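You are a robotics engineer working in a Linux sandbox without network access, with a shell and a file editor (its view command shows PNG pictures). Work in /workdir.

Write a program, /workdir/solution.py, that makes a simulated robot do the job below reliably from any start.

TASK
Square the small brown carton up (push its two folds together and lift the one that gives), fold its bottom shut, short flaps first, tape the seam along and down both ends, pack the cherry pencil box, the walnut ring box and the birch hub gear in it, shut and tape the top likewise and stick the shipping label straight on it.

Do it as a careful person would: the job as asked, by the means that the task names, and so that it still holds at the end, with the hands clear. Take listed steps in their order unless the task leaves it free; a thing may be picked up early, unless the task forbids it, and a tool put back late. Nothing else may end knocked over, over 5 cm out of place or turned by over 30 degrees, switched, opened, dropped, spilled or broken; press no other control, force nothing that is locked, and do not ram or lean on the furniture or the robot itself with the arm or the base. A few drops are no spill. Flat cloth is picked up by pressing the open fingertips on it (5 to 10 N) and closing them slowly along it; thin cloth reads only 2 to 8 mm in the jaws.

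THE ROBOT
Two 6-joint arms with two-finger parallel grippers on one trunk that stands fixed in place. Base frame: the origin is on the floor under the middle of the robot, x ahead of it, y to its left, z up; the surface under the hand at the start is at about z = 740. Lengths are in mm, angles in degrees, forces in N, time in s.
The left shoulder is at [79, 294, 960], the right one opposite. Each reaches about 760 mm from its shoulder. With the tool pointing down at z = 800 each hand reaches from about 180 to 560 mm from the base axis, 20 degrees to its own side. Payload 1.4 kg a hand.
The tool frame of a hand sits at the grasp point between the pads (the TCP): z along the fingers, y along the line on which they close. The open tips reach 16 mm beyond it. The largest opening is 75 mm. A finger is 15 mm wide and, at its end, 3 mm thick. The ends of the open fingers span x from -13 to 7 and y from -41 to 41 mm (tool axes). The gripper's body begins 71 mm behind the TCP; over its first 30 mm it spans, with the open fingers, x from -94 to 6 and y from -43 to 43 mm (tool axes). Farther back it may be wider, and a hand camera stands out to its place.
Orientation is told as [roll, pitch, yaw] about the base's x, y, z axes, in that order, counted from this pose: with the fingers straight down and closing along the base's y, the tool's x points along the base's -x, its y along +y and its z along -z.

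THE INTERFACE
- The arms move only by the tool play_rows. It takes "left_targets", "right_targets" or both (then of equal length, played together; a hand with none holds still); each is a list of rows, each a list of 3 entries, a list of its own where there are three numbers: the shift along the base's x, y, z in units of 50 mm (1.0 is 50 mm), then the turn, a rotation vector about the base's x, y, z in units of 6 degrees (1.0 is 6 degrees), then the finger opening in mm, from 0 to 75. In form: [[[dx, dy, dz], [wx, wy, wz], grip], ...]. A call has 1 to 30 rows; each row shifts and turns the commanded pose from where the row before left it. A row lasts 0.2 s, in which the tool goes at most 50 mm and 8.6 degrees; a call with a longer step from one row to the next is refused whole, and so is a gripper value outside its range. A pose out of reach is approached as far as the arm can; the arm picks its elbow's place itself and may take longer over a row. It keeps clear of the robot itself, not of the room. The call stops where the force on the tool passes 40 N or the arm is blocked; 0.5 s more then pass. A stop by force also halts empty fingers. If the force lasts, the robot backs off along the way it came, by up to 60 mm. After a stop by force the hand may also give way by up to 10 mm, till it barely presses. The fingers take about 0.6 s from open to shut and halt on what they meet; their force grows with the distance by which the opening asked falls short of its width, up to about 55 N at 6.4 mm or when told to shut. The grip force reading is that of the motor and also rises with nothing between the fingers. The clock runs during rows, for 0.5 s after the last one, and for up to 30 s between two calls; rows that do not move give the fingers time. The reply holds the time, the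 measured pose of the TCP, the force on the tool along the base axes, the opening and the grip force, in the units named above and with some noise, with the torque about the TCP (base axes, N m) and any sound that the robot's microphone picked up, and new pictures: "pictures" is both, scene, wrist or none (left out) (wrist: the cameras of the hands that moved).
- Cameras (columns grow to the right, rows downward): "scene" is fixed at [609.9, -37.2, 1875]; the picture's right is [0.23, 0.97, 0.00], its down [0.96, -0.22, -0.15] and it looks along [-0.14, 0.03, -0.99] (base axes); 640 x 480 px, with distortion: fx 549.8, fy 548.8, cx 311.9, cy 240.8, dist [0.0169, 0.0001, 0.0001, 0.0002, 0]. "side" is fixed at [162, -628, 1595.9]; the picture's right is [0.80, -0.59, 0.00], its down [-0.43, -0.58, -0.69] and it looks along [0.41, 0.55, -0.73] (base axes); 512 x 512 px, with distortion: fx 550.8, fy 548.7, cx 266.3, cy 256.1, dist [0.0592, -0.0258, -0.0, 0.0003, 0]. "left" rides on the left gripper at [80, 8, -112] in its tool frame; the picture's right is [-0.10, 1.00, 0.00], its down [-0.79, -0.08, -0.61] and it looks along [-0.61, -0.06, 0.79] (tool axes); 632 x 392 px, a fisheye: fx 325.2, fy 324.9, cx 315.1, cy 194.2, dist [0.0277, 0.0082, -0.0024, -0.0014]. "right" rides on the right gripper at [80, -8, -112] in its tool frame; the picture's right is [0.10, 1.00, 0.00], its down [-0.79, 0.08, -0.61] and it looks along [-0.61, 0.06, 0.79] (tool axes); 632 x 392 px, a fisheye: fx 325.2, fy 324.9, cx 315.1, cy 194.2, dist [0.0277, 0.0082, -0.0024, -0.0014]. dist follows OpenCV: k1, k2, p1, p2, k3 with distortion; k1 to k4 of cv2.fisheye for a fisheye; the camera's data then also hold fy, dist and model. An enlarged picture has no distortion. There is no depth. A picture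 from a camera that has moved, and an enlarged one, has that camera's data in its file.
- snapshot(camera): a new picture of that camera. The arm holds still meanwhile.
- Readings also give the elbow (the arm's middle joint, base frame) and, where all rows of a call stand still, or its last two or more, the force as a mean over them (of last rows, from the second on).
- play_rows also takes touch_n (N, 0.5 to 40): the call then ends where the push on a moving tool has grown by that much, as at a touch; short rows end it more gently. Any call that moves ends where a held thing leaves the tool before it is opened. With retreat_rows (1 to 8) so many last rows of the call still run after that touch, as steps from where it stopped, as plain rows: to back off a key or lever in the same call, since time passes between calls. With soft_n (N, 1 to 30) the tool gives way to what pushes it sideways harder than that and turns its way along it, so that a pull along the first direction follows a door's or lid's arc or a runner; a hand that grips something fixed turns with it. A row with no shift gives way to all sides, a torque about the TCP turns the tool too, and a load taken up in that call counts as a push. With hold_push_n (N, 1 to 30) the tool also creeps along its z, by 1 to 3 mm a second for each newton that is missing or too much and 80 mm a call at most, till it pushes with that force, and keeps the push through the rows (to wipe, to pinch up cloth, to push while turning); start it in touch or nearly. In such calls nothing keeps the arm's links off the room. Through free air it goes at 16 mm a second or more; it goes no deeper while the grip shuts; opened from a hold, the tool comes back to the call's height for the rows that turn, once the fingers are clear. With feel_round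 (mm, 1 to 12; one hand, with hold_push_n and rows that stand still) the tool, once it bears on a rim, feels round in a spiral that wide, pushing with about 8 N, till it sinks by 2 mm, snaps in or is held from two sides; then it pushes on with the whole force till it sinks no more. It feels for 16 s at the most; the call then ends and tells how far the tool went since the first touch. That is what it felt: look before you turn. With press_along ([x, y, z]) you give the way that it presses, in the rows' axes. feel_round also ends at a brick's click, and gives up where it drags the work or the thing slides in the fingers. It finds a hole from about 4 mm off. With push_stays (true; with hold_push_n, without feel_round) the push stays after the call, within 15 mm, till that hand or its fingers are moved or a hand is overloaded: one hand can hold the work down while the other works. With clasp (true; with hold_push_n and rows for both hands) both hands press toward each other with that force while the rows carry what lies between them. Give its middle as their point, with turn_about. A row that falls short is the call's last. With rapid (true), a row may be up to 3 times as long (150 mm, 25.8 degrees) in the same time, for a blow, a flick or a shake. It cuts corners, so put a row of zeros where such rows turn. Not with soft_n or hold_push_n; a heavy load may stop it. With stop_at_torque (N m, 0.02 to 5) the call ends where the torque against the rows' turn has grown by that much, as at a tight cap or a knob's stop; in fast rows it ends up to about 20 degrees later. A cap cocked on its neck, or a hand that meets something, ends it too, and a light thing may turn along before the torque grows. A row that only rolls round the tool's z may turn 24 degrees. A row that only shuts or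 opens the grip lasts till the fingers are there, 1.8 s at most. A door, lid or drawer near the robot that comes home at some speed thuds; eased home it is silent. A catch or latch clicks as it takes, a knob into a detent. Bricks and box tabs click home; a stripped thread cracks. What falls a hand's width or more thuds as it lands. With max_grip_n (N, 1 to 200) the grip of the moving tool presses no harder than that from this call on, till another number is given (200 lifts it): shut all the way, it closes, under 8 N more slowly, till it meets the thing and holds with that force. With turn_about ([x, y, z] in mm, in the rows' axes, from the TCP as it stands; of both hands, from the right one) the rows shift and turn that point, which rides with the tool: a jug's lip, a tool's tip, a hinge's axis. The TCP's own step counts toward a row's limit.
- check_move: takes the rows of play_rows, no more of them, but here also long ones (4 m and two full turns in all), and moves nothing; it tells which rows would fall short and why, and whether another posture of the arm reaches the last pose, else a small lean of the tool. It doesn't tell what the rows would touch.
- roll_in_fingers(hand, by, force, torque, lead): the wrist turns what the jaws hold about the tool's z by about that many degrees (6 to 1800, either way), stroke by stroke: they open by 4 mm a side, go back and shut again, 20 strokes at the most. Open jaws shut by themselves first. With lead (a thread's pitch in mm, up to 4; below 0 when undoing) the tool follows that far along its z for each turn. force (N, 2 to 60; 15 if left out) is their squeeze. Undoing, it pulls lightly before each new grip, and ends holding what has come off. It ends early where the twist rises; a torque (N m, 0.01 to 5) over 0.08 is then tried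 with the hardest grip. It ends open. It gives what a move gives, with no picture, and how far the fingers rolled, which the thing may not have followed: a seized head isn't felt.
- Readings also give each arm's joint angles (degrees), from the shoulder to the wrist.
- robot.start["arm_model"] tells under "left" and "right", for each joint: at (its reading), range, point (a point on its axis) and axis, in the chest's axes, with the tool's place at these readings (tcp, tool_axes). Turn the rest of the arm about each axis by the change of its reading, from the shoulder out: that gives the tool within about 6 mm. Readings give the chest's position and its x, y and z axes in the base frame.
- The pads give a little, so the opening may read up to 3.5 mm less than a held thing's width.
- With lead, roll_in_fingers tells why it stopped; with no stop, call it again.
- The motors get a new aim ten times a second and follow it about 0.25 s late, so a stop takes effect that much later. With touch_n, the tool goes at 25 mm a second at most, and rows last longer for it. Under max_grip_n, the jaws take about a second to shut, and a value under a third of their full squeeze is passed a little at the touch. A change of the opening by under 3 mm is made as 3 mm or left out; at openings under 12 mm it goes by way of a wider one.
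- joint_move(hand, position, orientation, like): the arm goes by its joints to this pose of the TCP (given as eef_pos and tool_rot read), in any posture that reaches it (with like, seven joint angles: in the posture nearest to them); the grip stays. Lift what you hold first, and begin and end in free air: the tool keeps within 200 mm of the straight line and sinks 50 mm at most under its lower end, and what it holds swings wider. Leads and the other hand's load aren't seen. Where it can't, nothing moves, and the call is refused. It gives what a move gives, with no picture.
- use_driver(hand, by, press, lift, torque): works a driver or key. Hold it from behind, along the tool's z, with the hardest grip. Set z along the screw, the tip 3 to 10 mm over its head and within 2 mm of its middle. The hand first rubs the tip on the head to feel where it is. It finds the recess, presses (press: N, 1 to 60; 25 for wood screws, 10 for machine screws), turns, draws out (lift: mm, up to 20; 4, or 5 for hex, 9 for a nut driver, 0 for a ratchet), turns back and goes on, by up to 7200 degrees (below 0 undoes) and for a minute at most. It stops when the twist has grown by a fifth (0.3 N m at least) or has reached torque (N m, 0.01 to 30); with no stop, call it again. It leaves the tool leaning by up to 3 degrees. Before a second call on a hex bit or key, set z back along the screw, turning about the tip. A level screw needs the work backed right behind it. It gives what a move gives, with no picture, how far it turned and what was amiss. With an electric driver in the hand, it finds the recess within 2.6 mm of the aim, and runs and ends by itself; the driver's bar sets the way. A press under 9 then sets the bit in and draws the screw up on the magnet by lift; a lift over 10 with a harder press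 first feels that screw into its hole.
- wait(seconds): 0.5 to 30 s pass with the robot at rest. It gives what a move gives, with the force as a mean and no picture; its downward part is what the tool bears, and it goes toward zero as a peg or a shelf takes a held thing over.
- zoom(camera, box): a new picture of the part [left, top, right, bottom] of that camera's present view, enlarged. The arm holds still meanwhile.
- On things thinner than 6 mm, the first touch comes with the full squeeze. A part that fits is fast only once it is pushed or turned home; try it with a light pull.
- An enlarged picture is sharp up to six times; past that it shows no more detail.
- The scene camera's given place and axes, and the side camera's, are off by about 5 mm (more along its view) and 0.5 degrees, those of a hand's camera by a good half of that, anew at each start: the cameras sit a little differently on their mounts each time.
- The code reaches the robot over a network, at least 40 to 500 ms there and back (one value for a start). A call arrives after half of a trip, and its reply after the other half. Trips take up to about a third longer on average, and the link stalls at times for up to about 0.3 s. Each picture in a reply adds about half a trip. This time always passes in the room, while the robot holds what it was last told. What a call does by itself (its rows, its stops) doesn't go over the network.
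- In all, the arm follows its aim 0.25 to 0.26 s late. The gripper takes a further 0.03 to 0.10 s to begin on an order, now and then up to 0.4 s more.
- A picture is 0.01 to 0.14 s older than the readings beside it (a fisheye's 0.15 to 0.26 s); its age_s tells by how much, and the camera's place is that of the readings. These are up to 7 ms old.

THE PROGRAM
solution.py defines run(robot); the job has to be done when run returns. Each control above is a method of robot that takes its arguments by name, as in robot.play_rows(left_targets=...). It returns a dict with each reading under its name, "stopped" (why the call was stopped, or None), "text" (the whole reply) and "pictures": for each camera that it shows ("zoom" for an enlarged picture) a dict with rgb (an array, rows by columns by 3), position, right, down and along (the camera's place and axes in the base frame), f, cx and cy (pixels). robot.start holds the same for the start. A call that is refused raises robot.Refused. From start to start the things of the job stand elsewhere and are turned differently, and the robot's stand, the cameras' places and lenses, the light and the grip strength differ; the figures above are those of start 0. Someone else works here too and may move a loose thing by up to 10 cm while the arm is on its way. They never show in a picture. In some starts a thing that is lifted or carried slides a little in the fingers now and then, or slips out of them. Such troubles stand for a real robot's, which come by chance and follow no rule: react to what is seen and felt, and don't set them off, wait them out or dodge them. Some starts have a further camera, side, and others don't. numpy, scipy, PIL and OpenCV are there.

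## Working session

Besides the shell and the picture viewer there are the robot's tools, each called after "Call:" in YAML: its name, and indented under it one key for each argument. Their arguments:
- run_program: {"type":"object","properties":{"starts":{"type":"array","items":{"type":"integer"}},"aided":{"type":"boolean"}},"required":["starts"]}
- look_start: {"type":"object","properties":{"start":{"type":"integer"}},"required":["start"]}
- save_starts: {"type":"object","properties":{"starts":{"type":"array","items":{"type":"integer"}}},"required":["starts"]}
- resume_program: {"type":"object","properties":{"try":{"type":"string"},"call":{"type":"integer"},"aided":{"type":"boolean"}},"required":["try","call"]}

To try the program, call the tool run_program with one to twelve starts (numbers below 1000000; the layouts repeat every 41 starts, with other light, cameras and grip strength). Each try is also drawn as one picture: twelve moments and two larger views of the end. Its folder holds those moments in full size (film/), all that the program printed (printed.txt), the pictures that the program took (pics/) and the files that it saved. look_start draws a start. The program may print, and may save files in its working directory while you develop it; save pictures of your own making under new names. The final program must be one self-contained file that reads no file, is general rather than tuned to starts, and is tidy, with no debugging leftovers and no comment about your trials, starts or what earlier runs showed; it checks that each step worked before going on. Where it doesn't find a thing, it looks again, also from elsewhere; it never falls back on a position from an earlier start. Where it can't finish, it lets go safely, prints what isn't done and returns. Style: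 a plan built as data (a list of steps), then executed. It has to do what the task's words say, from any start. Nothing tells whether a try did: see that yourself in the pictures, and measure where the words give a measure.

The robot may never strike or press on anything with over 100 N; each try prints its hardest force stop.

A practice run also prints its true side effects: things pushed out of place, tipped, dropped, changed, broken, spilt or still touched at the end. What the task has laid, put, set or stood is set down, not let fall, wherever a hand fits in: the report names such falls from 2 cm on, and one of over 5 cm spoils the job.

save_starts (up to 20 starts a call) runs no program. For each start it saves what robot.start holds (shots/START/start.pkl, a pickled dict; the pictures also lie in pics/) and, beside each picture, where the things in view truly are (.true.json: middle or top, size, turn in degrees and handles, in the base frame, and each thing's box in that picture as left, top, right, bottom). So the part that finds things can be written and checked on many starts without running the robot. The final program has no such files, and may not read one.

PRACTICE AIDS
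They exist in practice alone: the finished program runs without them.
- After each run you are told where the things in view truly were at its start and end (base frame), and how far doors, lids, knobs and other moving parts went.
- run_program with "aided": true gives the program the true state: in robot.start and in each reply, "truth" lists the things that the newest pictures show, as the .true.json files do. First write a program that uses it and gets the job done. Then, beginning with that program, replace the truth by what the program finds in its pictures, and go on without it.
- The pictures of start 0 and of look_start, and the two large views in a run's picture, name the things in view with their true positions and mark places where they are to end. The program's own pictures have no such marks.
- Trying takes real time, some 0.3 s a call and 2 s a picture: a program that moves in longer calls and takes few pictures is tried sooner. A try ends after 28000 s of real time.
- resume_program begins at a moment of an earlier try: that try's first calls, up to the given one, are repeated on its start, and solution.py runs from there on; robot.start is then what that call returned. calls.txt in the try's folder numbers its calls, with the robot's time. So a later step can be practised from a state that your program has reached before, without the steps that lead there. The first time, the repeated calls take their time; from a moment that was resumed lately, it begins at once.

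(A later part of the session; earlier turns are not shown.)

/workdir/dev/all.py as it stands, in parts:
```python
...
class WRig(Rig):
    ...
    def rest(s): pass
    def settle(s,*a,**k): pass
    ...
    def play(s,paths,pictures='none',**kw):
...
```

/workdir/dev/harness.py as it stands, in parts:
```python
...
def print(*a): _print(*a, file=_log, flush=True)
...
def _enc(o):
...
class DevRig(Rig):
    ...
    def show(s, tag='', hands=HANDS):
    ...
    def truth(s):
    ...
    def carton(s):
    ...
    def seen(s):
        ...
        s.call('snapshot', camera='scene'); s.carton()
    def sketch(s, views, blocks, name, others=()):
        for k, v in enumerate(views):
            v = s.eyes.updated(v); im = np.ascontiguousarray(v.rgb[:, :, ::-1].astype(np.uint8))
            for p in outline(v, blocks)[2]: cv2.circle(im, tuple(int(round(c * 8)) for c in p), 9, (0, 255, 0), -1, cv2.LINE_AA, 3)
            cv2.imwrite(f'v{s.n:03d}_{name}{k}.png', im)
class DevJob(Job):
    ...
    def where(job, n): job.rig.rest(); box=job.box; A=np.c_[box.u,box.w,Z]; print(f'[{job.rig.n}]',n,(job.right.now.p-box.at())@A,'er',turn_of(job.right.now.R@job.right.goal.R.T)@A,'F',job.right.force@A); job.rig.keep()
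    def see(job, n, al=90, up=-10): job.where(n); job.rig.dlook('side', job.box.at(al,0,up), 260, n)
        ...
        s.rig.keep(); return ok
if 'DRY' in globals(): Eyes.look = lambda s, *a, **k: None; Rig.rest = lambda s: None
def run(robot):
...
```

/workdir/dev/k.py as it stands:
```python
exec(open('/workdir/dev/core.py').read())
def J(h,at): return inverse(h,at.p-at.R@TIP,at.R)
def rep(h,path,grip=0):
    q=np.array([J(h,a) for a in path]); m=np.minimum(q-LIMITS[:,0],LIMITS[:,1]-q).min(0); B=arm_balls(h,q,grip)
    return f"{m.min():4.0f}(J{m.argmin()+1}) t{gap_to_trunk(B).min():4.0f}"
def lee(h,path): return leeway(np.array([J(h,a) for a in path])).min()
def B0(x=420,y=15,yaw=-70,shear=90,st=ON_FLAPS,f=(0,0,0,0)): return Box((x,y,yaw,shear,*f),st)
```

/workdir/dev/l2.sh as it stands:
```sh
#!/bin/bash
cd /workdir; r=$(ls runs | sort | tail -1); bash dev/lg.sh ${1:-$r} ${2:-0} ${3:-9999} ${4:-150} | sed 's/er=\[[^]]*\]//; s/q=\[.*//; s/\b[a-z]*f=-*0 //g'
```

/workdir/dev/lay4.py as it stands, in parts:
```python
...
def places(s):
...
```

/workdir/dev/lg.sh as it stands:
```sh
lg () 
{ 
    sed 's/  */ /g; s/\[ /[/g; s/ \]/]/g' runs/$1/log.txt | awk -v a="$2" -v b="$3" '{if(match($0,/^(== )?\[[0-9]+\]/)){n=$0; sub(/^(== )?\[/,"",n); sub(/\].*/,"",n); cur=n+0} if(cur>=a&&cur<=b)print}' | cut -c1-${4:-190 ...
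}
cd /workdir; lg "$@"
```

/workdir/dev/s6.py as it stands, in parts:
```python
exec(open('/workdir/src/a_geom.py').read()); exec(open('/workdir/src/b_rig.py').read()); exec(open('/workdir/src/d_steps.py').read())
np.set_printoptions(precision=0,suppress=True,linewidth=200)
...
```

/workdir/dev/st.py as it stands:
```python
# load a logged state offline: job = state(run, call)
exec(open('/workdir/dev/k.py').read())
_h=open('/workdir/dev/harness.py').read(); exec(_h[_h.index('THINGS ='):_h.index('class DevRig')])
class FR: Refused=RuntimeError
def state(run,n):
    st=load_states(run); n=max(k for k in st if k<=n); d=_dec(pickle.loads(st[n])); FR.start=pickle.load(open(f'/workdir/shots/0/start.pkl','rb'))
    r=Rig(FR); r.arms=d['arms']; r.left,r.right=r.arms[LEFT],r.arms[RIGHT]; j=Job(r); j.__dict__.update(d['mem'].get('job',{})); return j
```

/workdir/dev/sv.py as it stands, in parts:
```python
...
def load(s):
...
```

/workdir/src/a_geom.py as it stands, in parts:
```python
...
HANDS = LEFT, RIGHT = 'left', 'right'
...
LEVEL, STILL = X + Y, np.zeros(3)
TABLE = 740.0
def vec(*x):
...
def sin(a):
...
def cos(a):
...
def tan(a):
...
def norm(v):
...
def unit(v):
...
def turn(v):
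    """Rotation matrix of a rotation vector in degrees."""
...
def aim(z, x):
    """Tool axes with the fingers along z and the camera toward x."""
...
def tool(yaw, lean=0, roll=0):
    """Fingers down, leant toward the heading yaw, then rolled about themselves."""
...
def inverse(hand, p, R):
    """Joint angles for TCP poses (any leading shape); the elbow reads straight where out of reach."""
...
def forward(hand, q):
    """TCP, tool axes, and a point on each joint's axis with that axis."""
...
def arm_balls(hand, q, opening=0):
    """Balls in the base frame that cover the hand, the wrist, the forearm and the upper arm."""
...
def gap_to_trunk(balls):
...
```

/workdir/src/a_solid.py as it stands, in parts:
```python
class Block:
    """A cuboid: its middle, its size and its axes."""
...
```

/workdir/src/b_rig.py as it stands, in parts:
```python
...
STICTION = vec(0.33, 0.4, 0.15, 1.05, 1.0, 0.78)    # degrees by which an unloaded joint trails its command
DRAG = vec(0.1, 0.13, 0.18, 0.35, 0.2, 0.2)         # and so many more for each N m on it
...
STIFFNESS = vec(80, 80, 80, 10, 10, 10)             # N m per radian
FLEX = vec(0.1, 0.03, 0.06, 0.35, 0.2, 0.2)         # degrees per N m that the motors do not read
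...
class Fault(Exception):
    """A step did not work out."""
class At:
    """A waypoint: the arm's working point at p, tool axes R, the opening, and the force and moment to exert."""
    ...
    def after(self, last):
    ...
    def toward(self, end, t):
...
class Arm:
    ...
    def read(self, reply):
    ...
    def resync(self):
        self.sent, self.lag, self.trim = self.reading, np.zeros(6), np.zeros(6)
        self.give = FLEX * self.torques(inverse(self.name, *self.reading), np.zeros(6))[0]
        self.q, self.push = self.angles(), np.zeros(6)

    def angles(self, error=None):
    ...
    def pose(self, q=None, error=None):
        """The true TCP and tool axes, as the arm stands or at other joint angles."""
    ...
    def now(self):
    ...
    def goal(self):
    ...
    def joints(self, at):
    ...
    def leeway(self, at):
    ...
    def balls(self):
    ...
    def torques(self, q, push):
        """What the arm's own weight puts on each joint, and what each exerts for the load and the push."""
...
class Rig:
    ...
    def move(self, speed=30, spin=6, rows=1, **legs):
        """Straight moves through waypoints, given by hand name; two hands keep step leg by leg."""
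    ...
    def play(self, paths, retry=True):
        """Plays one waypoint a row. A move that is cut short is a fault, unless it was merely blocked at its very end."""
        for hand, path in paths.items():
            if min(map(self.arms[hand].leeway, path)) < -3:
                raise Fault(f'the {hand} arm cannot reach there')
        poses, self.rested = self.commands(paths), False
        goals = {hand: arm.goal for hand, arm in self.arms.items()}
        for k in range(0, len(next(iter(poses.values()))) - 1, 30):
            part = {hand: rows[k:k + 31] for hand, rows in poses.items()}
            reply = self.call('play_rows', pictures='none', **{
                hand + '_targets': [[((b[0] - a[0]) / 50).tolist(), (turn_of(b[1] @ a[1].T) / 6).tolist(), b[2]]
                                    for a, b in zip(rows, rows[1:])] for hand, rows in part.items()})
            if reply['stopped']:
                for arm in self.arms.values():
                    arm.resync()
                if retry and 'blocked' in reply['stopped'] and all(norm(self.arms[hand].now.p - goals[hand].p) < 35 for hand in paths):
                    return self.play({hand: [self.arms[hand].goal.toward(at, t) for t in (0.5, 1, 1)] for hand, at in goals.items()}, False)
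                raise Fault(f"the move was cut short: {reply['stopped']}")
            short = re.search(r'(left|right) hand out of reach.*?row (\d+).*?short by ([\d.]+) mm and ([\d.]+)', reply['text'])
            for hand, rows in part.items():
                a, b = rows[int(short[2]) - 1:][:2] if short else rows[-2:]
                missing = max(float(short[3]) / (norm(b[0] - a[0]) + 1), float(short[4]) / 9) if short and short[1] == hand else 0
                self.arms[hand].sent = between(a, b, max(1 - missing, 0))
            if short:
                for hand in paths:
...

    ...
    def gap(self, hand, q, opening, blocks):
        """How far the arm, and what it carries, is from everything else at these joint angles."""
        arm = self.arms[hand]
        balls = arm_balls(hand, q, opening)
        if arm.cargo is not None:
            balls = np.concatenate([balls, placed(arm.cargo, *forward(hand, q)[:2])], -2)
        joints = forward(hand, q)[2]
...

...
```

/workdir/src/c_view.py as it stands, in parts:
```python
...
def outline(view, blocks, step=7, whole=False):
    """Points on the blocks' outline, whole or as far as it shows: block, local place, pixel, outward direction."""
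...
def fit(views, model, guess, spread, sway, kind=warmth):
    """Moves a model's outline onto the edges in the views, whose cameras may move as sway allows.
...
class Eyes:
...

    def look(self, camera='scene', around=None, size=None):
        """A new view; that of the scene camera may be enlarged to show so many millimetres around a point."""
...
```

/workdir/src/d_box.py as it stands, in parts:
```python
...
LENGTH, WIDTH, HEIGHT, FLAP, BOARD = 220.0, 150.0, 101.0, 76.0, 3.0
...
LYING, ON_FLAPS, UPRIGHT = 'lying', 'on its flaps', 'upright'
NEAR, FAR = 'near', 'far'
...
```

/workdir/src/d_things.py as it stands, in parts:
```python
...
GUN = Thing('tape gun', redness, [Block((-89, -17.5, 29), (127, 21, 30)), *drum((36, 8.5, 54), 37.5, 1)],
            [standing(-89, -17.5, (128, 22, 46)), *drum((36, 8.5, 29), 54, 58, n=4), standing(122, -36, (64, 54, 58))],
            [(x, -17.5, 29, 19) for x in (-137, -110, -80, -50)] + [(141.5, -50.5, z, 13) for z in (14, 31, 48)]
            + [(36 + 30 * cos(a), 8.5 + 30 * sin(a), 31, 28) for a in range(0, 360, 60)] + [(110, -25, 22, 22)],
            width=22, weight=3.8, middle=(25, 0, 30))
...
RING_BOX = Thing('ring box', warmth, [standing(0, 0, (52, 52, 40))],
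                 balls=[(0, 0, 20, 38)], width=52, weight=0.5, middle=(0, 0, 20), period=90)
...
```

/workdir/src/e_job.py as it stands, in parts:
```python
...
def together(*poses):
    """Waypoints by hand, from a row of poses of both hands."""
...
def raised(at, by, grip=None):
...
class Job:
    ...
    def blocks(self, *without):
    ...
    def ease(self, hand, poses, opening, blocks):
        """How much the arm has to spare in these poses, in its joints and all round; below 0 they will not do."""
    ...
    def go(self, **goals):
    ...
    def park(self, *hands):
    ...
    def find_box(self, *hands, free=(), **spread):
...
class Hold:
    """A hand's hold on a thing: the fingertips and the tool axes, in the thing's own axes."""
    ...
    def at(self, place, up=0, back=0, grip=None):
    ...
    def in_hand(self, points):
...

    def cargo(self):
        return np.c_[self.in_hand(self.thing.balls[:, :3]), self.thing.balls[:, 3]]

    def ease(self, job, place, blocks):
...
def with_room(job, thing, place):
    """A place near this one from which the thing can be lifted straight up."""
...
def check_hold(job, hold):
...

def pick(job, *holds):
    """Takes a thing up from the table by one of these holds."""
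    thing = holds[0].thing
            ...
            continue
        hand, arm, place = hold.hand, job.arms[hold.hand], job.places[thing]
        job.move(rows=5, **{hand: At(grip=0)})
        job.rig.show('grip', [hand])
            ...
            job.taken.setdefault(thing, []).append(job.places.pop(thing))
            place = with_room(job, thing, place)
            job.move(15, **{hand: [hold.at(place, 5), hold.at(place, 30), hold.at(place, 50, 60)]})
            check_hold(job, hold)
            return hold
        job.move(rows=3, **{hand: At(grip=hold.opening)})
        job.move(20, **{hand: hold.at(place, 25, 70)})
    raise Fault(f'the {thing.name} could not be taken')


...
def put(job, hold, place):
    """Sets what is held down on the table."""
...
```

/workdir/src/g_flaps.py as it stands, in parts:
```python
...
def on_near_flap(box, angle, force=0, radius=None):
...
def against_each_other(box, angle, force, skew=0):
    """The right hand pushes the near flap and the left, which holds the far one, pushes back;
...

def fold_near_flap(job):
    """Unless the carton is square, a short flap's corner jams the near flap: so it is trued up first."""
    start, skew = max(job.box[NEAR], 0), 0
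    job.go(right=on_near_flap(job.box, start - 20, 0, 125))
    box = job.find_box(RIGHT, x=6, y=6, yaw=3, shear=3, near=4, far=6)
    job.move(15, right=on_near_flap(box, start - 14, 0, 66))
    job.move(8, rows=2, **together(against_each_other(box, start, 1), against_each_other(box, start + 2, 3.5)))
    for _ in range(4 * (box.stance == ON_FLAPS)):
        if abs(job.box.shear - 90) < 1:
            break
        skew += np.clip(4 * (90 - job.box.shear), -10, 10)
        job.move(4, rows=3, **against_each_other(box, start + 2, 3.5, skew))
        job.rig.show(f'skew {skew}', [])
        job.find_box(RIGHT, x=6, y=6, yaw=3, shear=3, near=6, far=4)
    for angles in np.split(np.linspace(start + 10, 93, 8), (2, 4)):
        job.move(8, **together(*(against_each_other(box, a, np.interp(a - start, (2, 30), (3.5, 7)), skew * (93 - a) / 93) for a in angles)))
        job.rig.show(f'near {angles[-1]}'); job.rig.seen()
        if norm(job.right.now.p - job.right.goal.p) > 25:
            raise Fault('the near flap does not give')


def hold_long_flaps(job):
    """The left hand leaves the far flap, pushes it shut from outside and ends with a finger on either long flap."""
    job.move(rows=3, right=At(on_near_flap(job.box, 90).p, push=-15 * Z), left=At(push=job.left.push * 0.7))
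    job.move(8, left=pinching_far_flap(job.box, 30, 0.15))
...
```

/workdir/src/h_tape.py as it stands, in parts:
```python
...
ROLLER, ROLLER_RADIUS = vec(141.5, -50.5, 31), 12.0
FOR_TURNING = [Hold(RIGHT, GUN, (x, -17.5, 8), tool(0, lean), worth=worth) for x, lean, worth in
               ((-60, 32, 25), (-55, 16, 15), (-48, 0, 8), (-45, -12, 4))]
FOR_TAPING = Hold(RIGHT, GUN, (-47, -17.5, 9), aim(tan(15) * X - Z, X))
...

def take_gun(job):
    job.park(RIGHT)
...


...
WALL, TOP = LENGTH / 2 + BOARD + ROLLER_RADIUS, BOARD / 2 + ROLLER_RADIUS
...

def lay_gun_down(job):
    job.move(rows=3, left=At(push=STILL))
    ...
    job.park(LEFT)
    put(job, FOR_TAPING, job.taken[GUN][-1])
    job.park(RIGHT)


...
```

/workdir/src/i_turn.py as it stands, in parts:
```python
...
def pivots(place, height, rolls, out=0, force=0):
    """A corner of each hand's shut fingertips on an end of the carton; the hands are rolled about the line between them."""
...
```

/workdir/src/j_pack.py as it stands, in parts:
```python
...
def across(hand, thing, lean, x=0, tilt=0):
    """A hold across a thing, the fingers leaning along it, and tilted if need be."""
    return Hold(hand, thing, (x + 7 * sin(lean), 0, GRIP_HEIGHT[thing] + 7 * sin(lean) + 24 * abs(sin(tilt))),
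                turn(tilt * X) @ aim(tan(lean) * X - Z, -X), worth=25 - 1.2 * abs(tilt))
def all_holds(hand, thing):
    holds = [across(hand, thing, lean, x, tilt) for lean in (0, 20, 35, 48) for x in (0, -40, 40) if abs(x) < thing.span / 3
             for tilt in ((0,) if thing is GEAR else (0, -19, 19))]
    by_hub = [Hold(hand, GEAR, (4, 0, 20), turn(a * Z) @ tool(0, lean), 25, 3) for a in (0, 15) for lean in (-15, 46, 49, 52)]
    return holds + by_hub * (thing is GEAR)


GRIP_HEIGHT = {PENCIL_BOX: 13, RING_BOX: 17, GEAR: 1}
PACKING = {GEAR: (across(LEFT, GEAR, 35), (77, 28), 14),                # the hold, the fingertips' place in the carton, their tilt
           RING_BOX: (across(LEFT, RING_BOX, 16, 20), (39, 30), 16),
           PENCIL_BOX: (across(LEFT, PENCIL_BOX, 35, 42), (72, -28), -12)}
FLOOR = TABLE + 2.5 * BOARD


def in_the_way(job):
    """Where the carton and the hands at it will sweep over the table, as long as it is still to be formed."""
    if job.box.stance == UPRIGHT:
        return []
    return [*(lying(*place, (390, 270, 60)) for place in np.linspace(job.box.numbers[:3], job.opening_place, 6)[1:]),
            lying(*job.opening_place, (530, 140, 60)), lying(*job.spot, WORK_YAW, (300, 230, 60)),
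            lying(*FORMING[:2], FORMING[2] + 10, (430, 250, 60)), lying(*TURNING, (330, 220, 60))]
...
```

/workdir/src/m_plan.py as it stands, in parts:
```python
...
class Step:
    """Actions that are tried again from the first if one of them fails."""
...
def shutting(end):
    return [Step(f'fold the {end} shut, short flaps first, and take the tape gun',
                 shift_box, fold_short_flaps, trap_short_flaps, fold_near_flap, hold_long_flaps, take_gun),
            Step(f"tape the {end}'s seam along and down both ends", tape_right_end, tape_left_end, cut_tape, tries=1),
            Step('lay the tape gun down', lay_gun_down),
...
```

```bash
cd /workdir; cat src/a_geom.py | sed -n '1,179p' | grep -n -A22 "^def tool\|^HAND_BALLS\|^def arm_balls\|^def aim" | cut -c1-170 | head -90; python3 - <<'E'
exec(open('/workdir/dev/st.py').read())
import glob,re
for run,n in [('092_start66',n) for n in (199,202,203,236,703,705)]:
    j=state(run,n); a=j.right; pl=j.places.get(GUN, j.taken.get(GUN,[0])[-1]); A=turn(pl[2]*Z)
    print(n,(a.now.p-vec(pl[0],pl[1],TABLE))@A, 'z',np.round(A.T@a.now.R[:,2],2).tolist(),'x',np.round(A.T@a.now.R[:,0],2).tolist(), 'goal',(a.goal.p-vec(pl[0],pl[1],TABLE))@A)
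E
grep -h -A1 "\] grip" runs/092_*/log.txt | grep "r p=" | grep "w=2[12]" | sed 's/er=\[[^]]*\]//' | cut -c1-130
```

```text
71:def aim(z, x):
72-    """Tool axes with the fingers along z and the camera toward x."""
73-    z = unit(z)
74-    x = unit(x - z * (x * z).sum(-1, keepdims=True))
75-    return np.stack([x, np.cross(z, x), z], -1)
76-
77-
78:def tool(yaw, lean=0, roll=0):
79-    """Fingers down, leant toward the heading yaw, then rolled about themselves."""
80-    return turn(yaw * Z) @ turn(-lean * Y) @ DOWN @ turn(roll * Z)
81-
82-
83-# ----------------------------------------------------------------------------- the arms
84-
85-TIP = vec(-3, 0, 16)
86-UPPER, FORE, FORE_BEND, WRIST, HAND, OFFSET = 264.0, 252.24, 13.76, 74.0, 166.3, 44.0
87-LIMITS = np.array([[-148, 173], [-88, 118], [20, 175], [-88, 88], [2, 178], [-118, 118]])
88-
89-
90-def inverse(hand, p, R):
91-    """Joint angles for TCP poses (any leading shape); the elbow reads straight where out of reach."""
92-    s = SIDE[hand]
93-    x, z = R[..., 0], R[..., 2]
94-    w = p - HAND * z - OFFSET * x - vec(60, 300 * s, 960)
95-    az = atan2(w[..., 1], w[..., 0])
96-    pitch = atan2(-z[..., 2], z[..., 0] * cos(az) + z[..., 1] * sin(az))
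97-    out = np.hypot(w[..., 0], w[..., 1]) - 20 - WRIST * cos(pitch)
98-    up = w[..., 2] + WRIST * sin(pitch)
99-    c = (out ** 2 + up ** 2 - UPPER ** 2 - FORE ** 2) / (2 * UPPER * FORE)
100-    bend = np.degrees(np.arccos(np.clip(c, -1, 1)))
--
151:def arm_balls(hand, q, opening=0):
152-    """Balls in the base frame that cover the hand, the wrist, the forearm and the upper arm."""
153-    p, R, P, axes = forward(hand, q)
154-    links = [(P[..., 4, :] + 68 * SIDE[hand] * axes[..., 4, :], 42), (P[..., 3, :], 48), ((P[..., 3, :] + P[..., 4, :]) / 2, 48)]
155-    links += [(P[..., 2, :] * (1 - t) + P[..., 3, :] * t, 34) for t in (0, .25, .5, .75)]
156-    links += [(P[..., 2, :] * (1 - t) + P[..., 1, :] * t, 36) for t in (.2, .4)]
157-    links = np.stack([np.concatenate([c, np.full(c.shape[:-1] + (1,), r)], -1) for c, r in links], -2)
158-    return np.concatenate([placed(hand_balls(hand, opening), p, R), links], -2)
159-
160-
161-def gap_to_box(balls, low, high, origin=np.zeros(3), axes=np.eye(3)):
162-    p = (balls[..., :3] - origin) @ axes
163-    d = np.maximum(np.asarray(low) - p, p - np.asarray(high))
164-    return (norm(np.maximum(d, 0)) + np.minimum(d.max(-1), 0) - balls[..., 3]).min(-1)
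165-
166-
167-def gap_between(a, b):
168-    d = norm(a[..., :, None, :3] - b[..., None, :, :3]) - a[..., :, None, 3] - b[..., None, :, 3]
169-    return d.min((-1, -2))
170-
171-
172-def gap_to_trunk(balls):
173-    gap = PLATFORM.gap(balls)
199 [-60.1 -13.3  16.4] z [-0.05, 0.02, -1.0] x [-1.0, -0.01, 0.05] goal [-48.  -17.5   8. ]
202 [-61.3 -12.7  14.2] z [-0.05, 0.02, -1.0] x [-1.0, -0.01, 0.05] goal [-48.  -17.5   8. ]
203 [-63.3 -11.3  13.9] z [-0.06, 0.03, -1.0] x [-1.0, -0.01, 0.06] goal [-48.  -17.5   8. ]
236 [-47.6 -14.5   8.9] z [-0.01, 0.02, -1.0] x [-1.0, 0.01, 0.01] goal [-48.  -17.5   8. ]
703 [-60.9 -11.3  16. ] z [-0.06, 0.03, -1.0] x [-1.0, -0.0, 0.06] goal [-48.  -17.5   8. ]
705 [-55.8  -5.9   7.4] z [-0.03, 0.05, -1.0] x [-1.0, -0.0, 0.03] goal [-48.  -17.5   8. ]
    r p=[342.9 -486.2 747.4] e=[1.4 -1 -0.6]  F=[2.7 -2.2 0.4] w=21.8 q=[-39  24 138  -9  72 -31]
    r p=[374.1 -530.4 749.3] e=[1.2 -1.7 0.3]  F=[2.4 -3 0.7] w=22.0 q=[-48  40 109  29  75  99]
    r p=[283.9 -483.4 749.9] e=[3.1 -5.2 1.9]  F=[-1.8 -0.3 7.4] w=21.9 q=[-53  17 148  -1  62 -59]
    r p=[300.3 -488.9 750.3] e=[0.7 -1.6 1.3]  F=[-1.8 -0.2 5.4] w=21.9 q=[-54  24 137  15  75 104]
    r p=[416.4 -443.2 749.4] e=[3.8 -1.1 1.4]  F=[-0.2 -0.2 0] w=21.9 q=[-25  29 129  -8  78 -20]
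    r p=[455.5 -492 747] e=[-0.6 -1.3 -2]  F=[3.7 -1.8 -0.3] w=21.9 q=[-36  47  95  34  75 103]
    r p=[337.6 -496.6 748.5] e=[-0.5 -1.9 0.5]  F=[-2.2 0.3 2.4] w=21.8 q=[-41  25 136  -5  68 -40]
    r p=[364.5 -523.1 749.1] e=[0 0 0.1]  F=[-0.2 -1.6 3] w=21.8 q=[-49  38 115  24  75 104]
    r p=[281.8 -542.2 747.6] e=[0.4 -2.4 -0.4]  F=[-6.4 3.6 13.4] w=21.9 q=[-55  24 138  -3  65 -47]
    r p=[309.9 -577.8 747.6] e=[0.9 -1 -1.4]  F=[0.1 -4.4 0.2] w=21.9 q=[-61  37 115  26  75  97]
    r p=[289.7 -463.5 747.2] e=[-1 6.5 -0.8]  F=[-6.6 1.8 19.3] w=22.8 q=[-34  29 124  27  90 -33]
    r p=[350.7 -503.8 749.5] e=[0.3 -0.9 0.5]  F=[-1.4 0.3 4.6] w=21.6 q=[-50  39 111  34  75  76]
    r p=[443.8 -498.7 747.6] e=[0.1 0.4 -0.4]  F=[-0.7 -0.2 -0.6] w=21.8 q=[-32  40 108   9  67 -42]
    r p=[445.6 -527.8 750.5] e=[1.5 -3 1.5]  F=[2.1 -0.8 1.4] w=21.8 q=[-40  49  92  36  75 101]
    r p=[447.8 -521.2 747.8] e=[-0.3 -0.4 -1.2]  F=[-3.6 2.7 -0.5] w=21.8 q=[-40  49  92  36  75 101]
    r p=[436.1 -528 748.1] e=[-0.8 -0.9 0.1]  F=[1.2 -1.5 0] w=21.8 q=[-38  48  91  33  59 -75]
    r p=[448.2 -544.9 747.3] e=[1 0.2 -0.7]  F=[0.5 -2.5 4.1] w=21.8 q=[-39  52  82  39  59 -79]
    r p=[424.3 -443.5 748.2] e=[0.7 -0.3 0.2]  F=[0 -0.6 2] w=21.8 q=[-27  29 128  -4  73 -29]
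    r p=[456.5 -479.7 748.4] e=[-1.4 -0.7 -0.6]  F=[0.2 0.6 -0.5] w=21.8 q=[-37  45  98  33  75 102]
    r p=[288.3 -349.1 748.9] e=[-0 3 0.9]  F=[-4.5 1.1 23.5] w=22.2 q=[-12  23 134  23  90 -19]
    r p=[325.5 -377.7 747.4] e=[-0.6 -0.1 -1.6]  F=[1.8 -2.2 1.1] w=21.8 q=[-35  21 146   9  76 108]
    r p=[325.5 -375.7 747.7] e=[0.2 -0.1 -1.3]  F=[0.8 -1.4 -0.5] w=21.8 q=[-34  20 147   8  76 109]
    r p=[448.5 -553.7 747.7] e=[0.6 -1.3 -0.3]  F=[3.1 -4.3 -0.4] w=21.8 q=[-40  44  99  18  64 -52]
    r p=[472 -562 750.3] e=[0.8 -1 1.3]  F=[3.2 -3.7 -0.1] w=21.8 q=[-42  55  78  44  75 104]
    r p=[520.7 -582.5 748] e=[1.1 -1.7 -0]  F=[4.1 -3.8 -0.3] w=21.8 q=[-37  56  74  26  68 -40]
    r p=[518.3 -611.1 751.2] e=[-0.1 -0.7 2.2]  F=[-2.1 -0.6 2.7] w=21.8 q=[-44  73  43  61  75 103]
```

```bash
cd /workdir; bash dev/l2.sh 092_start74 43 200 170 | cut -c1-150 | sed 's/cnt=.*true/true/' | head -14; cat > dev/o20.py <<'E'
exec(open('/workdir/dev/st.py').read())
j=state('092_start74',999)
print({k.name:v for k,v in j.places.items()}, j.box.numbers, j.table)
th=RING_BOX; blocks=j.blocks(th)
for hand in HANDS:
    res=[]
    for lean in (-30,-20,-10,0,20,35,48,55):
      for tilt in (0,-19,19):
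        h=across(hand,th,lean,0,tilt)
        for a in range(0,360,90):
            pl=j.places[th]+(0,0,a); poses=[h.at(pl,*o) for o in ((0,0),(25,70))]
            q=np.array([j.arms[hand].joints(at) for at in poses]); balls=arm_balls(hand,q,h.opening)
            res.append((round(h.ease(j,pl,blocks),1),lean,tilt,a,'lee',round(leeway(q).min()),'trunk',round(gap_to_trunk(balls).min()),'room',round(min(b.gap(balls).min() for b in blocks)), 'tab', round((balls[:, 4:, 2] - balls[:, 4:, 3]).min() - TABLE), np.round(q[0]).astype(int).tolist()))
    for r in sorted(res,reverse=True)[:5]: print(hand,r)
E
python3 dev/o20.py
```

```text
[43] fit True [339.4 -37.9 -59.9 2 0 0 0 0] d=[-4.9 0.7 -0.7 0] cnt=[[219, 180], [139, 121], [120, 97], [172, 154], [79, 79]] |s|=3.5 err [-1.2 -2 -0.
 C [303.0, 29.0, 742.0] yaw -60.0 tilt 0 bw=178 lw=2 rw=2
== [43] 3 move the goods out of the way t=82.7
Could not move the goods out of the way: the ring box is out of reach.
[47] fit True [339.3 -37.9 -59.9 2.3 0 0 0 0] d=[-0.1 -0 0 0.3] cnt=[[218, 181]] |s|=0.4 err [-1.4 -2.1 -0.5] 0.1
 C [303.0, 29.0, 742.0] yaw -60.0 tilt 0 bw=178 lw=2 rw=2
Could not move the goods out of the way: the ring box is out of reach.
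[51] fit True [339.2 -37.8 -59.9 2.4 0 0 0 0] d=[-0.1 0.1 -0 0.1] cnt=[[219, 182]] |s|=0.3 err [-1.4 -2 -0.5] 0.1
 C [303.0, 29.0, 742.0] yaw -60.0 tilt 0 bw=178 lw=2 rw=2
Could not move the goods out of the way: the ring box is out of reach.
== GAVE UP
{'placard': array([ 668.6, -128.5,   -1.2]), 'tape gun': array([ 333.3, -516.4,    7.1]), 'label': array([ 516.9, -474.9,    3.2]), 'pencil box': array([497.2, 129.4,  88.1]), 'ring box': array([211.9, 252.6,  82.7]), 'hub gear': array([304.1, 304.4,  28. ])} [339.2 -37.8 -59.9   2.4   0.    0.    0.    0. ] [ 501.1 -106.9   -0.2]
left (np.float64(17.4), -10, 19, 270, 'lee', 26, 'trunk', 35, 'room', 53, 'tab', 34, [28, 22, 137, 37, 104, 24])
left (np.float64(17.2), -20, 0, 270, 'lee', 26, 'trunk', 39, 'room', 19, 'tab', 38, [14, 28, 133, 39, 88, 6])
left (np.float64(11.3), -20, 19, 270, 'lee', 20, 'trunk', 44, 'room', 40, 'tab', 29, [25, 31, 129, 45, 101, 23])
left (np.float64(7.9), -20, -19, 270, 'lee', 23, 'trunk', 37, 'room', 9, 'tab', 30, [2, 29, 132, 41, 74, -11])
left (np.float64(4.5), -30, 19, 270, 'lee', 13, 'trunk', 47, 'room', 24, 'tab', 21, [22, 40, 120, 54, 98, 22])
right (np.float64(10.9), -10, 19, 270, 'lee', 29, 'trunk', 26, 'room', 52, 'tab', 28, [67, 69, 49, 46, 75, 75])
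right (np.float64(4.0), -20, 19, 270, 'lee', 13, 'trunk', 33, 'room', 36, 'tab', 23, [65, 79, 33, 56, 65, 71])
right (np.float64(-0.2), 0, 19, 270, 'lee', 37, 'trunk', 15, 'room', 60, 'tab', 32, [70, 64, 57, 40, 86, 78])
right (np.float64(-24.0), 35, 19, 0, 'lee', 46, 'trunk', -9, 'room', 41, 'tab', 35, [69, 61, 66, 21, 67, -1])
right (np.float64(-24.4), 35, -19, 90, 'lee', 5, 'trunk', -9, 'room', 62, 'tab', 36, [69, 72, 42, 58, 52, -107])
```

```bash
cd /workdir; cp -r src src_bak7; python3 - <<'E'
import re
def sub(f,a,b,n=1):
    s=open(f).read(); assert s.count(a)>=1,(f,a); open(f,'w').write(s.replace(a,b) if n==0 else s.replace(a,b,n))
# resync
sub('src/b_rig.py','''        self.sent, self.lag, self.trim = self.reading, np.zeros(6), np.zeros(6)
        self.give = FLEX * self.torques(inverse(self.name, *self.reading), np.zeros(6))[0]
        self.q, self.push = self.angles(), np.zeros(6)
''','''        """After a stop the command is where the arm stopped; since then it has sagged under its load."""
        q = inverse(self.name, *self.reading)
        own, exerted = self.torques(q, np.zeros(6))
        sag, friction = np.degrees(exerted / STIFFNESS), STICTION + DRAG * np.abs(own - exerted)
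        self.lag, self.trim, self.give = np.clip(-sag, -friction, friction), np.zeros(6), FLEX * (own - exerted)
        self.sent = forward(self.name, q + sag + self.lag)[:2] if self.load else self.reading
        self.q, self.push = self.angles(), np.zeros(6)
''')
sub('src/b_rig.py','''                    return self.play({hand: [self.arms[hand].goal.toward(at, t) for t in (0.5, 1, 1)] for hand, at in goals.items()}, False)
''','''                    gentler = {hand: At(push=at.push * min(1, 14 / (norm(at.push[:3]) + 1e-6))).after(at) for hand, at in goals.items()}
                    return self.play({hand: [self.arms[hand].goal.toward(at, t) for t in (0.5, 1, 1)] for hand, at in gentler.items()}, False)
''')
# holds
sub('src/j_pack.py','GRIP_HEIGHT[thing] + 7 * sin(lean) +','GRIP_HEIGHT[thing] + 7 * abs(sin(lean)) +')
sub('src/j_pack.py','for lean in (0, 20, 35, 48) for x','for lean in (0, 20, 35, 48, -15) for x')
sub('src/h_tape.py','''[Hold(RIGHT, GUN, (x, -17.5, 8), tool(0, lean), worth=worth) for x, lean, worth in
               ((-60, 32, 25), (-55, 16, 15), (-48, 0, 8), (-45, -12, 4))]''','''[Hold(RIGHT, GUN, (x, -17.5, z), tool(0, lean), worth=worth) for x, z, lean, worth in
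               ((-60, 8, 32, 25), (-55, 9, 16, 15), (-59, 13, 0, 8), (-77, 13, -12, 2))]''')
# pick split
sub('src/e_job.py','''def pick(job, *holds):
    """Takes a thing up from the table by one of these holds."""''','''def grasp(job, *holds):
    """Shuts the fingers on a thing that lies on the table, by one of these holds."""''')
sub('src/e_job.py','''        hand, arm, place = hold.hand, job.arms[hold.hand], job.places[thing]
''','''        hand, arm = hold.hand, job.arms[hold.hand]
''')
sub('src/e_job.py','''            place = with_room(job, thing, place)
            job.move(15, **{hand: [hold.at(place, 5), hold.at(place, 30), hold.at(place, 50, 60)]})
            check_hold(job, hold)
            return hold
        job.move(rows=3, **{hand: At(grip=hold.opening)})
        job.move(20, **{hand: hold.at(place, 25, 70)})
    raise Fault(f'the {thing.name} could not be taken')
''','''            return hold
        job.move(rows=3, **{hand: At(grip=hold.opening)})
        job.move(20, **{hand: hold.at(job.places[thing], 25, 70)})
    raise Fault(f'the {thing.name} could not be taken')


def lift(job, hold):
    place = with_room(job, hold.thing, job.taken[hold.thing][-1])
    job.move(15, **{hold.hand: [hold.at(place, 5), hold.at(place, 30), hold.at(place, 50, 60)]})
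    check_hold(job, hold)
    return hold


def pick(job, *holds):
    return lift(job, grasp(job, *holds))
''')
sub('src/e_job.py','''    def cargo(self):
''','''    def slipped(self, shift, spin):
        """This hold after the thing has slid in the fingers, and turned about their pads."""
        pads, back = self.tip - 18 * self.R[:, 2], turn(-spin)
        return Hold(self.hand, self.thing, pads + back @ (self.tip - pads - shift), back @ self.R, self.width)

    def cargo(self):
''')
sub('src/c_view.py','''    def look(self, camera='scene', around=None, size=None):''','''    def look(self, camera='scene', around=None, size=None, at_cargo=False):''')
sub('src/c_view.py','''            if arm.cargo is not None:
                view.hide_balls''','''            if arm.cargo is not None and not at_cargo:
                view.hide_balls''')
# near flap
s=open('src/g_flaps.py').read()
a=s.index('def fold_near_flap(job):'); b=s.index('def hold_long_flaps')
s=s[:a]+'''def fold_near_flap(job):
    """Pushes ever harder until the crease gives. A short flap's corner may jam the flap unless the carton
    is square: so the push is eased off in between, and the carton is trued up on the way."""
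    start, skew = max(job.box[NEAR], 0), 0
    job.go(right=on_near_flap(job.box, start - 20, 0, 125))
    box = job.find_box(RIGHT, x=6, y=6, yaw=3, shear=3, near=4, far=6)
    job.move(15, right=on_near_flap(box, start - 14, 0, 66))
    job.move(8, rows=2, **against_each_other(box, start, 1))
    for force in (8.5, 10, 2, 9, 11.5, 2, 9, 13):
        skew = np.clip(skew + 4 * (90 - job.box.shear), -15, 15) * (box.stance == ON_FLAPS)
        job.move(4, rows=4, **against_each_other(box, start + min(2 * force, 18), force, skew))
        job.rig.show(f'push {force} skew {skew}')
        if job.find_box(RIGHT, states=[{NEAR: start + a} for a in (0, 15, 30, 45)], x=6, y=6, yaw=3, shear=3, near=7, far=4)[NEAR] > 22:
            break
    else:
        raise Fault('the near flap does not give')
    for angles in np.array_split(np.linspace(job.box[NEAR] + 5, 93, 7), 2):
        job.move(8, **together(*(against_each_other(box, a, 7, skew * (93 - a) / 93) for a in angles)))
        job.rig.show(f'near {angles[-1]}'); job.rig.seen()
        if norm(job.right.now.p - job.right.goal.p) > 25:
            raise Fault('the near flap is stuck')


'''+s[b:]
open('src/g_flaps.py','w').write(s)
# taping
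s=open('src/h_tape.py').read()
a=s.index('def take_gun(job):'); b=s.index('def lay_gun_down')
s=s[:a]+'''def gun_in_fingers(job, guess, spread):
    """How the right hand's camera sees the gun: shifted from where the hold has it, and tipped about the pads."""
    view, (tcp, R) = job.eyes.look(RIGHT, at_cargo=True), job.right.pose()

    def model(numbers):
        hold = FOR_TAPING.slipped(numbers[:3], numbers[3] * Y)
        return [Block(tcp + R @ hold.in_hand(block.c), 2 * block.half, R @ hold.R.T @ block.axes) for block in GUN.shape]

    s, _, ((shown, on_edge),) = fit([view], model, guess, spread, np.zeros((6, 0)), GUN.kind)
    job.rig.gunlog(view, model, guess + spread * s, shown, on_edge)
    if on_edge < max(12, shown / 2):
        raise Fault('the tape gun is not to be seen in the fingers')
    return guess + spread * s


def take_gun(job):
    """Hangs the gun beside the carton. Its weight tips it in the fingers on the way, which is measured."""
    job.park(RIGHT)
    grasp(job, FOR_TAPING)
    before = gun_in_fingers(job, np.zeros(4), vec(4, 3, 3, 0.3))
    job.right.point = lift(job, FOR_TAPING).in_hand(ROLLER)
    job.go(right=rolling(job, WALL + 35, 45, 0, STILL))
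    check_hold(job, FOR_TAPING)
    slip = gun_in_fingers(job, before, vec(3, 0.5, 0.7, 5)) - before
    job.held = FOR_TAPING.slipped(slip[:3], slip[3] * Y)
    job.right.point = job.held.in_hand(ROLLER)
    if abs(slip[3]) > 15 or norm(slip[:3]) > 15:
        raise Fault('the tape gun has slipped in the fingers')


def rolling(job, along, up, lean=0, push=None, rocked=(0, 0, 0)):
    """The gun hanging over the seam with its roller here, its handle leaning toward the left end."""
    box = job.box
    across = box.w if up > 0 else box.s
    down = sin(lean) * np.cross(across, Z) - cos(lean) * Z
    return At(box.at(along, 0, up), turn(vec(*rocked)) @ aim(-across, down) @ job.held.R, None, push)


def roll(job, speed, *poses):
    job.move(speed, right=[rolling(job, *pose) for pose in poses])


def press_roller(job, along, up, lean, push):
    """Presses the roller on a face and rocks it until the tape takes; returns by how much it is rocked then.
    Where it comes to rest tells how far off it was believed to be."""
    arm, way = job.right, unit(push)
    ahead = np.cross(job.box.w, way)
    for k, angle in enumerate((0, 3, -3, 6, -6, 0)):
        at = rolling(job, along, up, lean, push * (1 + 0.3 * (k > 0)), angle * ahead)
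        at.p = at.p + k * ahead
        if arm.leeway(at) > 0 or not angle:
            job.move(rows=4, right=at)
            job.rig.rest()
        if 'rip' in job.rig.heard:
            break
    beyond = (arm.now.p - at.p) @ way
    print('   beyond', k, beyond, arm.now.p - at.p)
    if abs(beyond) > 22:
        raise Fault('the roller does not bear on the carton')
    arm.point = arm.point - beyond * way @ arm.now.R
    return angle * ahead


def on_far_edge(box, up=0, push=STILL):
    return At(box.at(-62, 56, 5 + up), aim(tan(52) * box.u - tan(37) * box.w - Z, -box.u), 0, push)


def start_tape(job):
    push = -6 * job.box.u
    job.rig.heard.clear()
    roll(job, 15, (WALL + 22, 0), (WALL + 18, -52))
    job.rig.settle(RIGHT)
    roll(job, 5, (WALL + 2, -52))
    rocked = press_roller(job, WALL, -52, 0, push)
    roll(job, 6, (WALL, -45, 0, push, rocked), (WALL, -7, 0, push, rocked)); job.see('wall')
    if 'rip' not in job.rig.heard:
        raise Fault('the tape does not take')


def tape_top(job):
    box = job.box
    job.move(rows=2, right=At(push=STILL))
    job.rig.heard.clear()
    roll(job, 5, (WALL + 1, 6), (WALL - 7, TOP + 2), (WALL - 21, TOP + 2)); job.where('over')
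    rocked = press_roller(job, WALL - 21, TOP, 0, -7 * Z)
    roll(job, 8, (WALL - 28, TOP, 0, -7 * Z, rocked), (45, TOP, 0, -9 * Z, rocked)); job.see('top')
    job.move(rows=3, left=At(push=STILL))
    job.move(15, left=[raised(job.left.goal, 25), on_far_edge(box, 25)])
    job.move(6, left=on_far_edge(box))
    job.move(rows=4, left=on_far_edge(box, 0, -17 * Z)); job.rig.show('edge'); job.rig.seen()
    roll(job, 10, (-30, TOP, 25, -7 * Z, rocked), (22 - WALL, TOP, 50, -6 * Z, rocked)); job.see('end',-90)


def tape_left_end(job):
    push = 5.5 * job.box.u
    job.move(rows=2, right=At(push=STILL))
    job.rig.heard.clear()
    roll(job, 5, (7 - WALL, TOP + 2, 55), (-WALL - 3, 5, 55), (-WALL - 2, -10, 55)); job.where('round')
    rocked = press_roller(job, -WALL, -10, 55, push); job.see('left',-110)
    job.rig.seen()
    roll(job, 6, (-WALL, -17, 55, push, rocked), (-WALL, -52, 55, push, rocked)); job.see('down',-110)


def cut_tape(job):
    """Tips the gun until its blade bites."""
    u = job.box.u
    job.rig.heard.clear()
    for lean in (22, 12, 4):
        roll(job, 6, (-WALL, -54, lean + 20, 2.5 * u), (-WALL - 3, -55, lean + 11, u), (-WALL - 12, -55, lean, STILL)); job.where('22')
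        roll(job, 12, (-WALL - 35, -45, lean - 7))
        if 'snap' in job.rig.heard:
            roll(job, 12, (-WALL - 35, 0, 15)); job.rig.seen()
            return
    raise Fault('the tape is not cut')


'''+s[b:]
s=s.replace('''FOR_TURNING = [''','''WALL, TOP = LENGTH / 2 + BOARD + ROLLER_RADIUS, BOARD / 2 + ROLLER_RADIUS      # where its middle is as it rolls
FOR_TURNING = [''',1)
s=s.replace("put(job, FOR_TAPING, job.taken[GUN][-1])","put(job, job.held, job.taken[GUN][-1])")
open('src/h_tape.py','w').write(s)
sub('src/m_plan.py','''Step(f'fold the {end} shut, short flaps first, and take the tape gun',
                 shift_box, fold_short_flaps, trap_short_flaps, fold_near_flap, hold_long_flaps, take_gun),
            Step(f"tape the {end}'s seam along and down both ends", tape_right_end, tape_left_end, cut_tape, tries=1),''','''Step(f'fold the {end} shut, short flaps first, and start the tape',
                 shift_box, fold_short_flaps, trap_short_flaps, fold_near_flap, hold_long_flaps, take_gun, start_tape, tries=4),
            Step(f"tape the {end}'s seam along and down both ends", tape_top, tape_left_end, cut_tape, tries=1),''')
sub('dev/harness.py','''    def sketch(s, views''','''    def gunlog(s, view, model, n, shown, on):
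        print(f'[{s.n}] gun in hand', n, shown, on, [(x['tilt'], x['yaw']) for k, x in s.truth().items() if 'tape gun' in k])
        im = np.ascontiguousarray(view.rgb[:, :, ::-1].astype(np.uint8)); cv2.imwrite(f'g{s.n:03d}_raw.png', im)
        for p in outline(view, model(n))[2]: cv2.circle(im, tuple(int(round(c * 8)) for c in p), 9, (0, 255, 0), -1, cv2.LINE_AA, 3)
        cv2.imwrite(f'g{s.n:03d}.png', im); pickle.dump(_enc(dict(view=dict(view.__dict__, rgb=view.rgb.astype(np.uint8), images={}), arms=s.arms)), open(f'g{s.n:03d}.pkl', 'wb'))
    def sketch(s, views''')
sub('dev/harness.py',"Rig.rest = lambda s: None","Rig.rest = lambda s: None; gun_in_fingers = lambda job, guess, spread: guess + (0, 0, 0, globals().get('SLIP', 0) * (spread[3] > 1))")
E
cat dev/all.py | head -70; cat dev/k.py | head -40
```

```text
# kinematic dry run of the whole plan on all layouts
exec(open('/workdir/dev/k.py').read())
import traceback,time
LAY=pickle.load(open('/workdir/dev/lay.pkl','rb')); P_=print
class FR: Refused=RuntimeError
def forearm_gap(a,b): return np.minimum(gap_between(a[...,:33,:],b[...,33:,:]),gap_between(a[...,30:,:],b))
def edge_balls(blocks): return np.vstack([np.c_[b.points(np.array(list(itertools.product((-1,-.5,0,.5,1),(0,),(-1,0,1))))),np.full(15,1.5)] for b in blocks])
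class WRig(Rig):
    def __init__(s): Rig.__init__(s,FR); s.log={}; s.n=0; s.tag=''; s.eyes.touched=lambda *a:0; s.eyes.look=lambda *a,**k:None; s.rows=0; s.heard=type('H',(set,),dict(clear=lambda s:0))({'rip','snap'})
    def rest(s): pass
    def settle(s,*a,**k): pass
    show=seen=dlook=keep=lambda *a,**k: None
    def note(s,k,v): r=s.log.setdefault(s.tag,{}); r[k]=min(r.get(k,999),int(v))
    def play(s,paths,pictures='none',**kw):
        B={}; j=s.job; free=traceback.extract_stack()[-2].name=='glide'; s.rows+=len(next(iter(paths.values())))+3
        for h in HANDS:
            a=s.arms[h]; path=paths.get(h,[a.goal]); q=np.array([a.joints(at) for at in path]); B[h]=b=arm_balls(h,q,path[-1].grip)
            if h in paths:
                m=np.minimum(q-LIMITS[:,0],LIMITS[:,1]-q).min(0)
                if m.min()<3: s.note(f'{h[0]}J{m.argmin()+1}',m.min())
                if m.min()<-3: raise Fault('reach')
                if (g:=gap_to_trunk(b).min())<12: s.note(h[0]+'trunk',g)
                if a.cargo is not None: b=np.concatenate([b,placed(a.cargo,*forward(h,q)[:2])],-2)
                fr=[f.name for f in traceback.extract_stack()]
                for t,p in [*j.places.items()]+[(None,None)]*(j.table is not None):
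                    if t is not None and (t is getattr(j,'last',None) and {'pick','put'}&set(fr) or t is LABEL and 'take_label' in fr and not free): continue
                    if (g:=min(x.gap(b).min() for x in (t.blocks(p) if t else j.walls())))<10: s.note(h[0]+':'+(t.name[:4] if t else 'wall'),g)
                a.q,a.grip,a.push=q[-1],path[-1].grip,path[-1].push; a.give=0*a.give; a.reading=forward(h,a.q)[:2]; a.width=max(a.grip,2.6)
        if not free and s.tag!='fold_short_flaps' and (g:=forearm_gap(B[LEFT],B[RIGHT]).min())<40: s.note('fore',g)
        if j.box.shear>5:
            for t,p in j.places.items():
                if (g:=min(x.gap(edge_balls(j.box.plates())) for x in t.blocks(p)))<10: s.note('C:'+t.name[:4],g)
        return {'stopped':None,'text':''}
class WJob(Job):
    def fit_box(s,*a,**k): return True
    def fit_thing(s,v,t,least=0): s.last=t; return not least
    def seek(s,name,fits,*a):
        if name!='label' or s.label is None: fits([])
    see=where=lambda *a: None
holds_it=lambda *a:True
_put=put
def put(job,hold,place): _put(job,hold,place); job.moves.append(f"{hold.thing.name[:4]}{hold.hand[0].upper()}{np.round(place).astype(int).tolist()}".replace(' ',''))
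def dry(s,steps=None):
    global print
    FR.start=pickle.load(open(f'/workdir/shots/{s}/start.pkl','rb')); j=WJob(WRig()); j.rig.job=j; L=LAY[s]; j.table=L['table']; j.box=Box(L['box'],LYING); j.moves=[]
    j.places={t:L[t.name] for t in (PLACARD,GUN,LABEL,*ITEMS)}; print=lambda *a:None; err=''; t=time.time()
    try:
        j.park(*HANDS); j.rig.log={}
        for st in PLAN[2:steps]:
            for a in st.actions: j.rig.tag=getattr(a,'func',a).__name__; a(j)
    except Fault as e: err=f'FAULT {j.rig.tag}: {e}'
    finally: print=P_
    return f"{s:2d} {j.opening_place.astype(int).tolist()[:2]}{j.spot.astype(int).tolist()} {' '.join(m for k,m in enumerate(j.moves) if m[:4]!='tape' or all(x[:4]!='tape' for x in j.moves[:k]))} | "+' | '.join(k+' '+' '.join(f'{a}={b}' for a,b in v.items()) for k,v in j.rig.log.items())+' '+err
if __name__=='__main__':
    import multiprocessing as mp
    with mp.get_context('fork').Pool(2) as p:
        for r in p.imap(dry,list(map(int,sys.argv[1:])) or range(40)): print(r,flush=True)
exec(open('/workdir/dev/core.py').read())
def J(h,at): return inverse(h,at.p-at.R@TIP,at.R)
def rep(h,path,grip=0):
    q=np.array([J(h,a) for a in path]); m=np.minimum(q-LIMITS[:,0],LIMITS[:,1]-q).min(0); B=arm_balls(h,q,grip)
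    return f"{m.min():4.0f}(J{m.argmin()+1}) t{gap_to_trunk(B).min():4.0f}"
def lee(h,path): return leeway(np.array([J(h,a) for a in path])).min()
def B0(x=420,y=15,yaw=-70,shear=90,st=ON_FLAPS,f=(0,0,0,0)): return Box((x,y,yaw,shear,*f),st)
```

```bash
cd /workdir; sed -i 's/^holds_it=lambda \*a:True/holds_it=lambda *a:True; import os; gun_in_fingers=lambda job,guess,spread: guess+(0,0,0,float(os.environ.get("SLIP",0))*(spread[3]>1))/' dev/all.py; cat dev/core.py | head -5; for s in 0 8; do SLIP=$s python3 dev/all.py 0 25 33 3 | cut -c1-330; done; cat > dev/o21.py <<'E'
exec(open('/workdir/dev/k.py').read())
def ev(place,rl,rr):
    P=[pivots(place,120+up,(rl,rr),out) for up,out in ((25,32),(0,15),(11,0))]
    return [lee(h,[p[h] for p in P]) for h in HANDS]
for place in ((432,-55,-39),(452,-81,-38),(460,-30,-33),(470,-70,-30),(402,-75,-45),(400,-35,-45),(445,-25,-36)):
    print(place,'L',{r:round(ev(place,r,62)[0]) for r in (-25,-15,-3,10,20)},'R',{r:round(ev(place,0,r)[1]) for r in (30,40,50,62,72,82,92)})
E
python3 dev/o21.py
```

```text
import glob as _g, pickle, sys
for _f in sorted(_g.glob('/workdir/src/[a-z]_*.py')): exec(compile(open(_f).read(),_f,'exec'))
np.set_printoptions(precision=1,suppress=True,linewidth=220)
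def draw(view,blocks,others=(),scale=1,col=(0,255,0),im=None):
    if im is None: im=cv2.resize(view.rgb[:,:,::-1].astype(np.uint8),None,fx=scale,fy=scale,interpolation=cv2.INTER_CUBIC)
 0 [435, -50][432, -55] ringL[280,360,0] tapeR[404,-488,30] |  FAULT fold_near_flap: the near flap does not give
25 [410, -30][402, -55] hubL[360,360,0] tapeR[329,-342,42] | make_room l:penc=5 | stand_on_flaps C:plac=9 FAULT fold_near_flap: the near flap does not give
33 [410, 20][402, -55] hubL[420,340,0] ringL[320,340,0] pencL[520,320,-90] tapeR[307,-523,10] | make_room l:wall=6 | turn_gun r:labe=1 FAULT fold_near_flap: the near flap does not give
 3 [435, -20][432, -55] pencL[420,320,0] ringL[420,420,0] hubL[520,420,0] tapeR[370,-521,22] |  FAULT fold_near_flap: the near flap does not give
 0 [435, -50][432, -55] ringL[280,360,0] tapeR[404,-488,30] |  FAULT fold_near_flap: the near flap does not give
25 [410, -30][402, -55] hubL[360,360,0] tapeR[329,-342,42] | make_room l:penc=5 | stand_on_flaps C:plac=9 FAULT fold_near_flap: the near flap does not give
33 [410, 20][402, -55] hubL[420,340,0] ringL[320,340,0] pencL[520,320,-90] tapeR[307,-523,10] | make_room l:wall=6 | turn_gun r:labe=1 FAULT fold_near_flap: the near flap does not give
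 3 [435, -20][432, -55] pencL[420,320,0] ringL[420,420,0] hubL[520,420,0] tapeR[370,-521,22] |  FAULT fold_near_flap: the near flap does not give
(432, -55, -39) L {-25: 17, -15: 21, -3: 25, 10: 26, 20: 27} R {30: -32, 40: -18, 50: -9, 62: 18, 72: 13, 82: 5, 92: -21}
(452, -81, -38) L {-25: 15, -15: 20, -3: 25, 10: 30, 20: 33} R {30: -46, 40: -33, 50: -22, 62: -13, 72: -9, 82: -10, 92: -57}
(460, -30, -33) L {-25: 14, -15: 18, -3: 25, 10: 27, 20: 29} R {30: -57, 40: -43, 50: -33, 62: -23, 72: -17, 82: -12, 92: -21}
(470, -70, -30) L {-25: 5, -15: 10, -3: 15, 10: 19, 20: 22} R {30: -71, 40: -61, 50: -52, 62: -46, 72: -48, 82: -71, 92: -60}
(402, -75, -45) L {-25: 20, -15: 24, -3: 24, 10: 25, 20: 25} R {30: -5, 40: 13, 50: 25, 62: 21, 72: 13, 82: 5, 92: -15}
(400, -35, -45) L {-25: 21, -15: 20, -3: 20, 10: 19, 20: 19} R {30: 3, 40: 21, 50: 31, 62: 22, 72: 15, 82: 9, 92: 0}
(445, -25, -36) L {-25: 18, -15: 22, -3: 23, 10: 24, 20: 25} R {30: -42, 40: -29, 50: -19, 62: -9, 72: 13, 82: 5, 92: 0}
```

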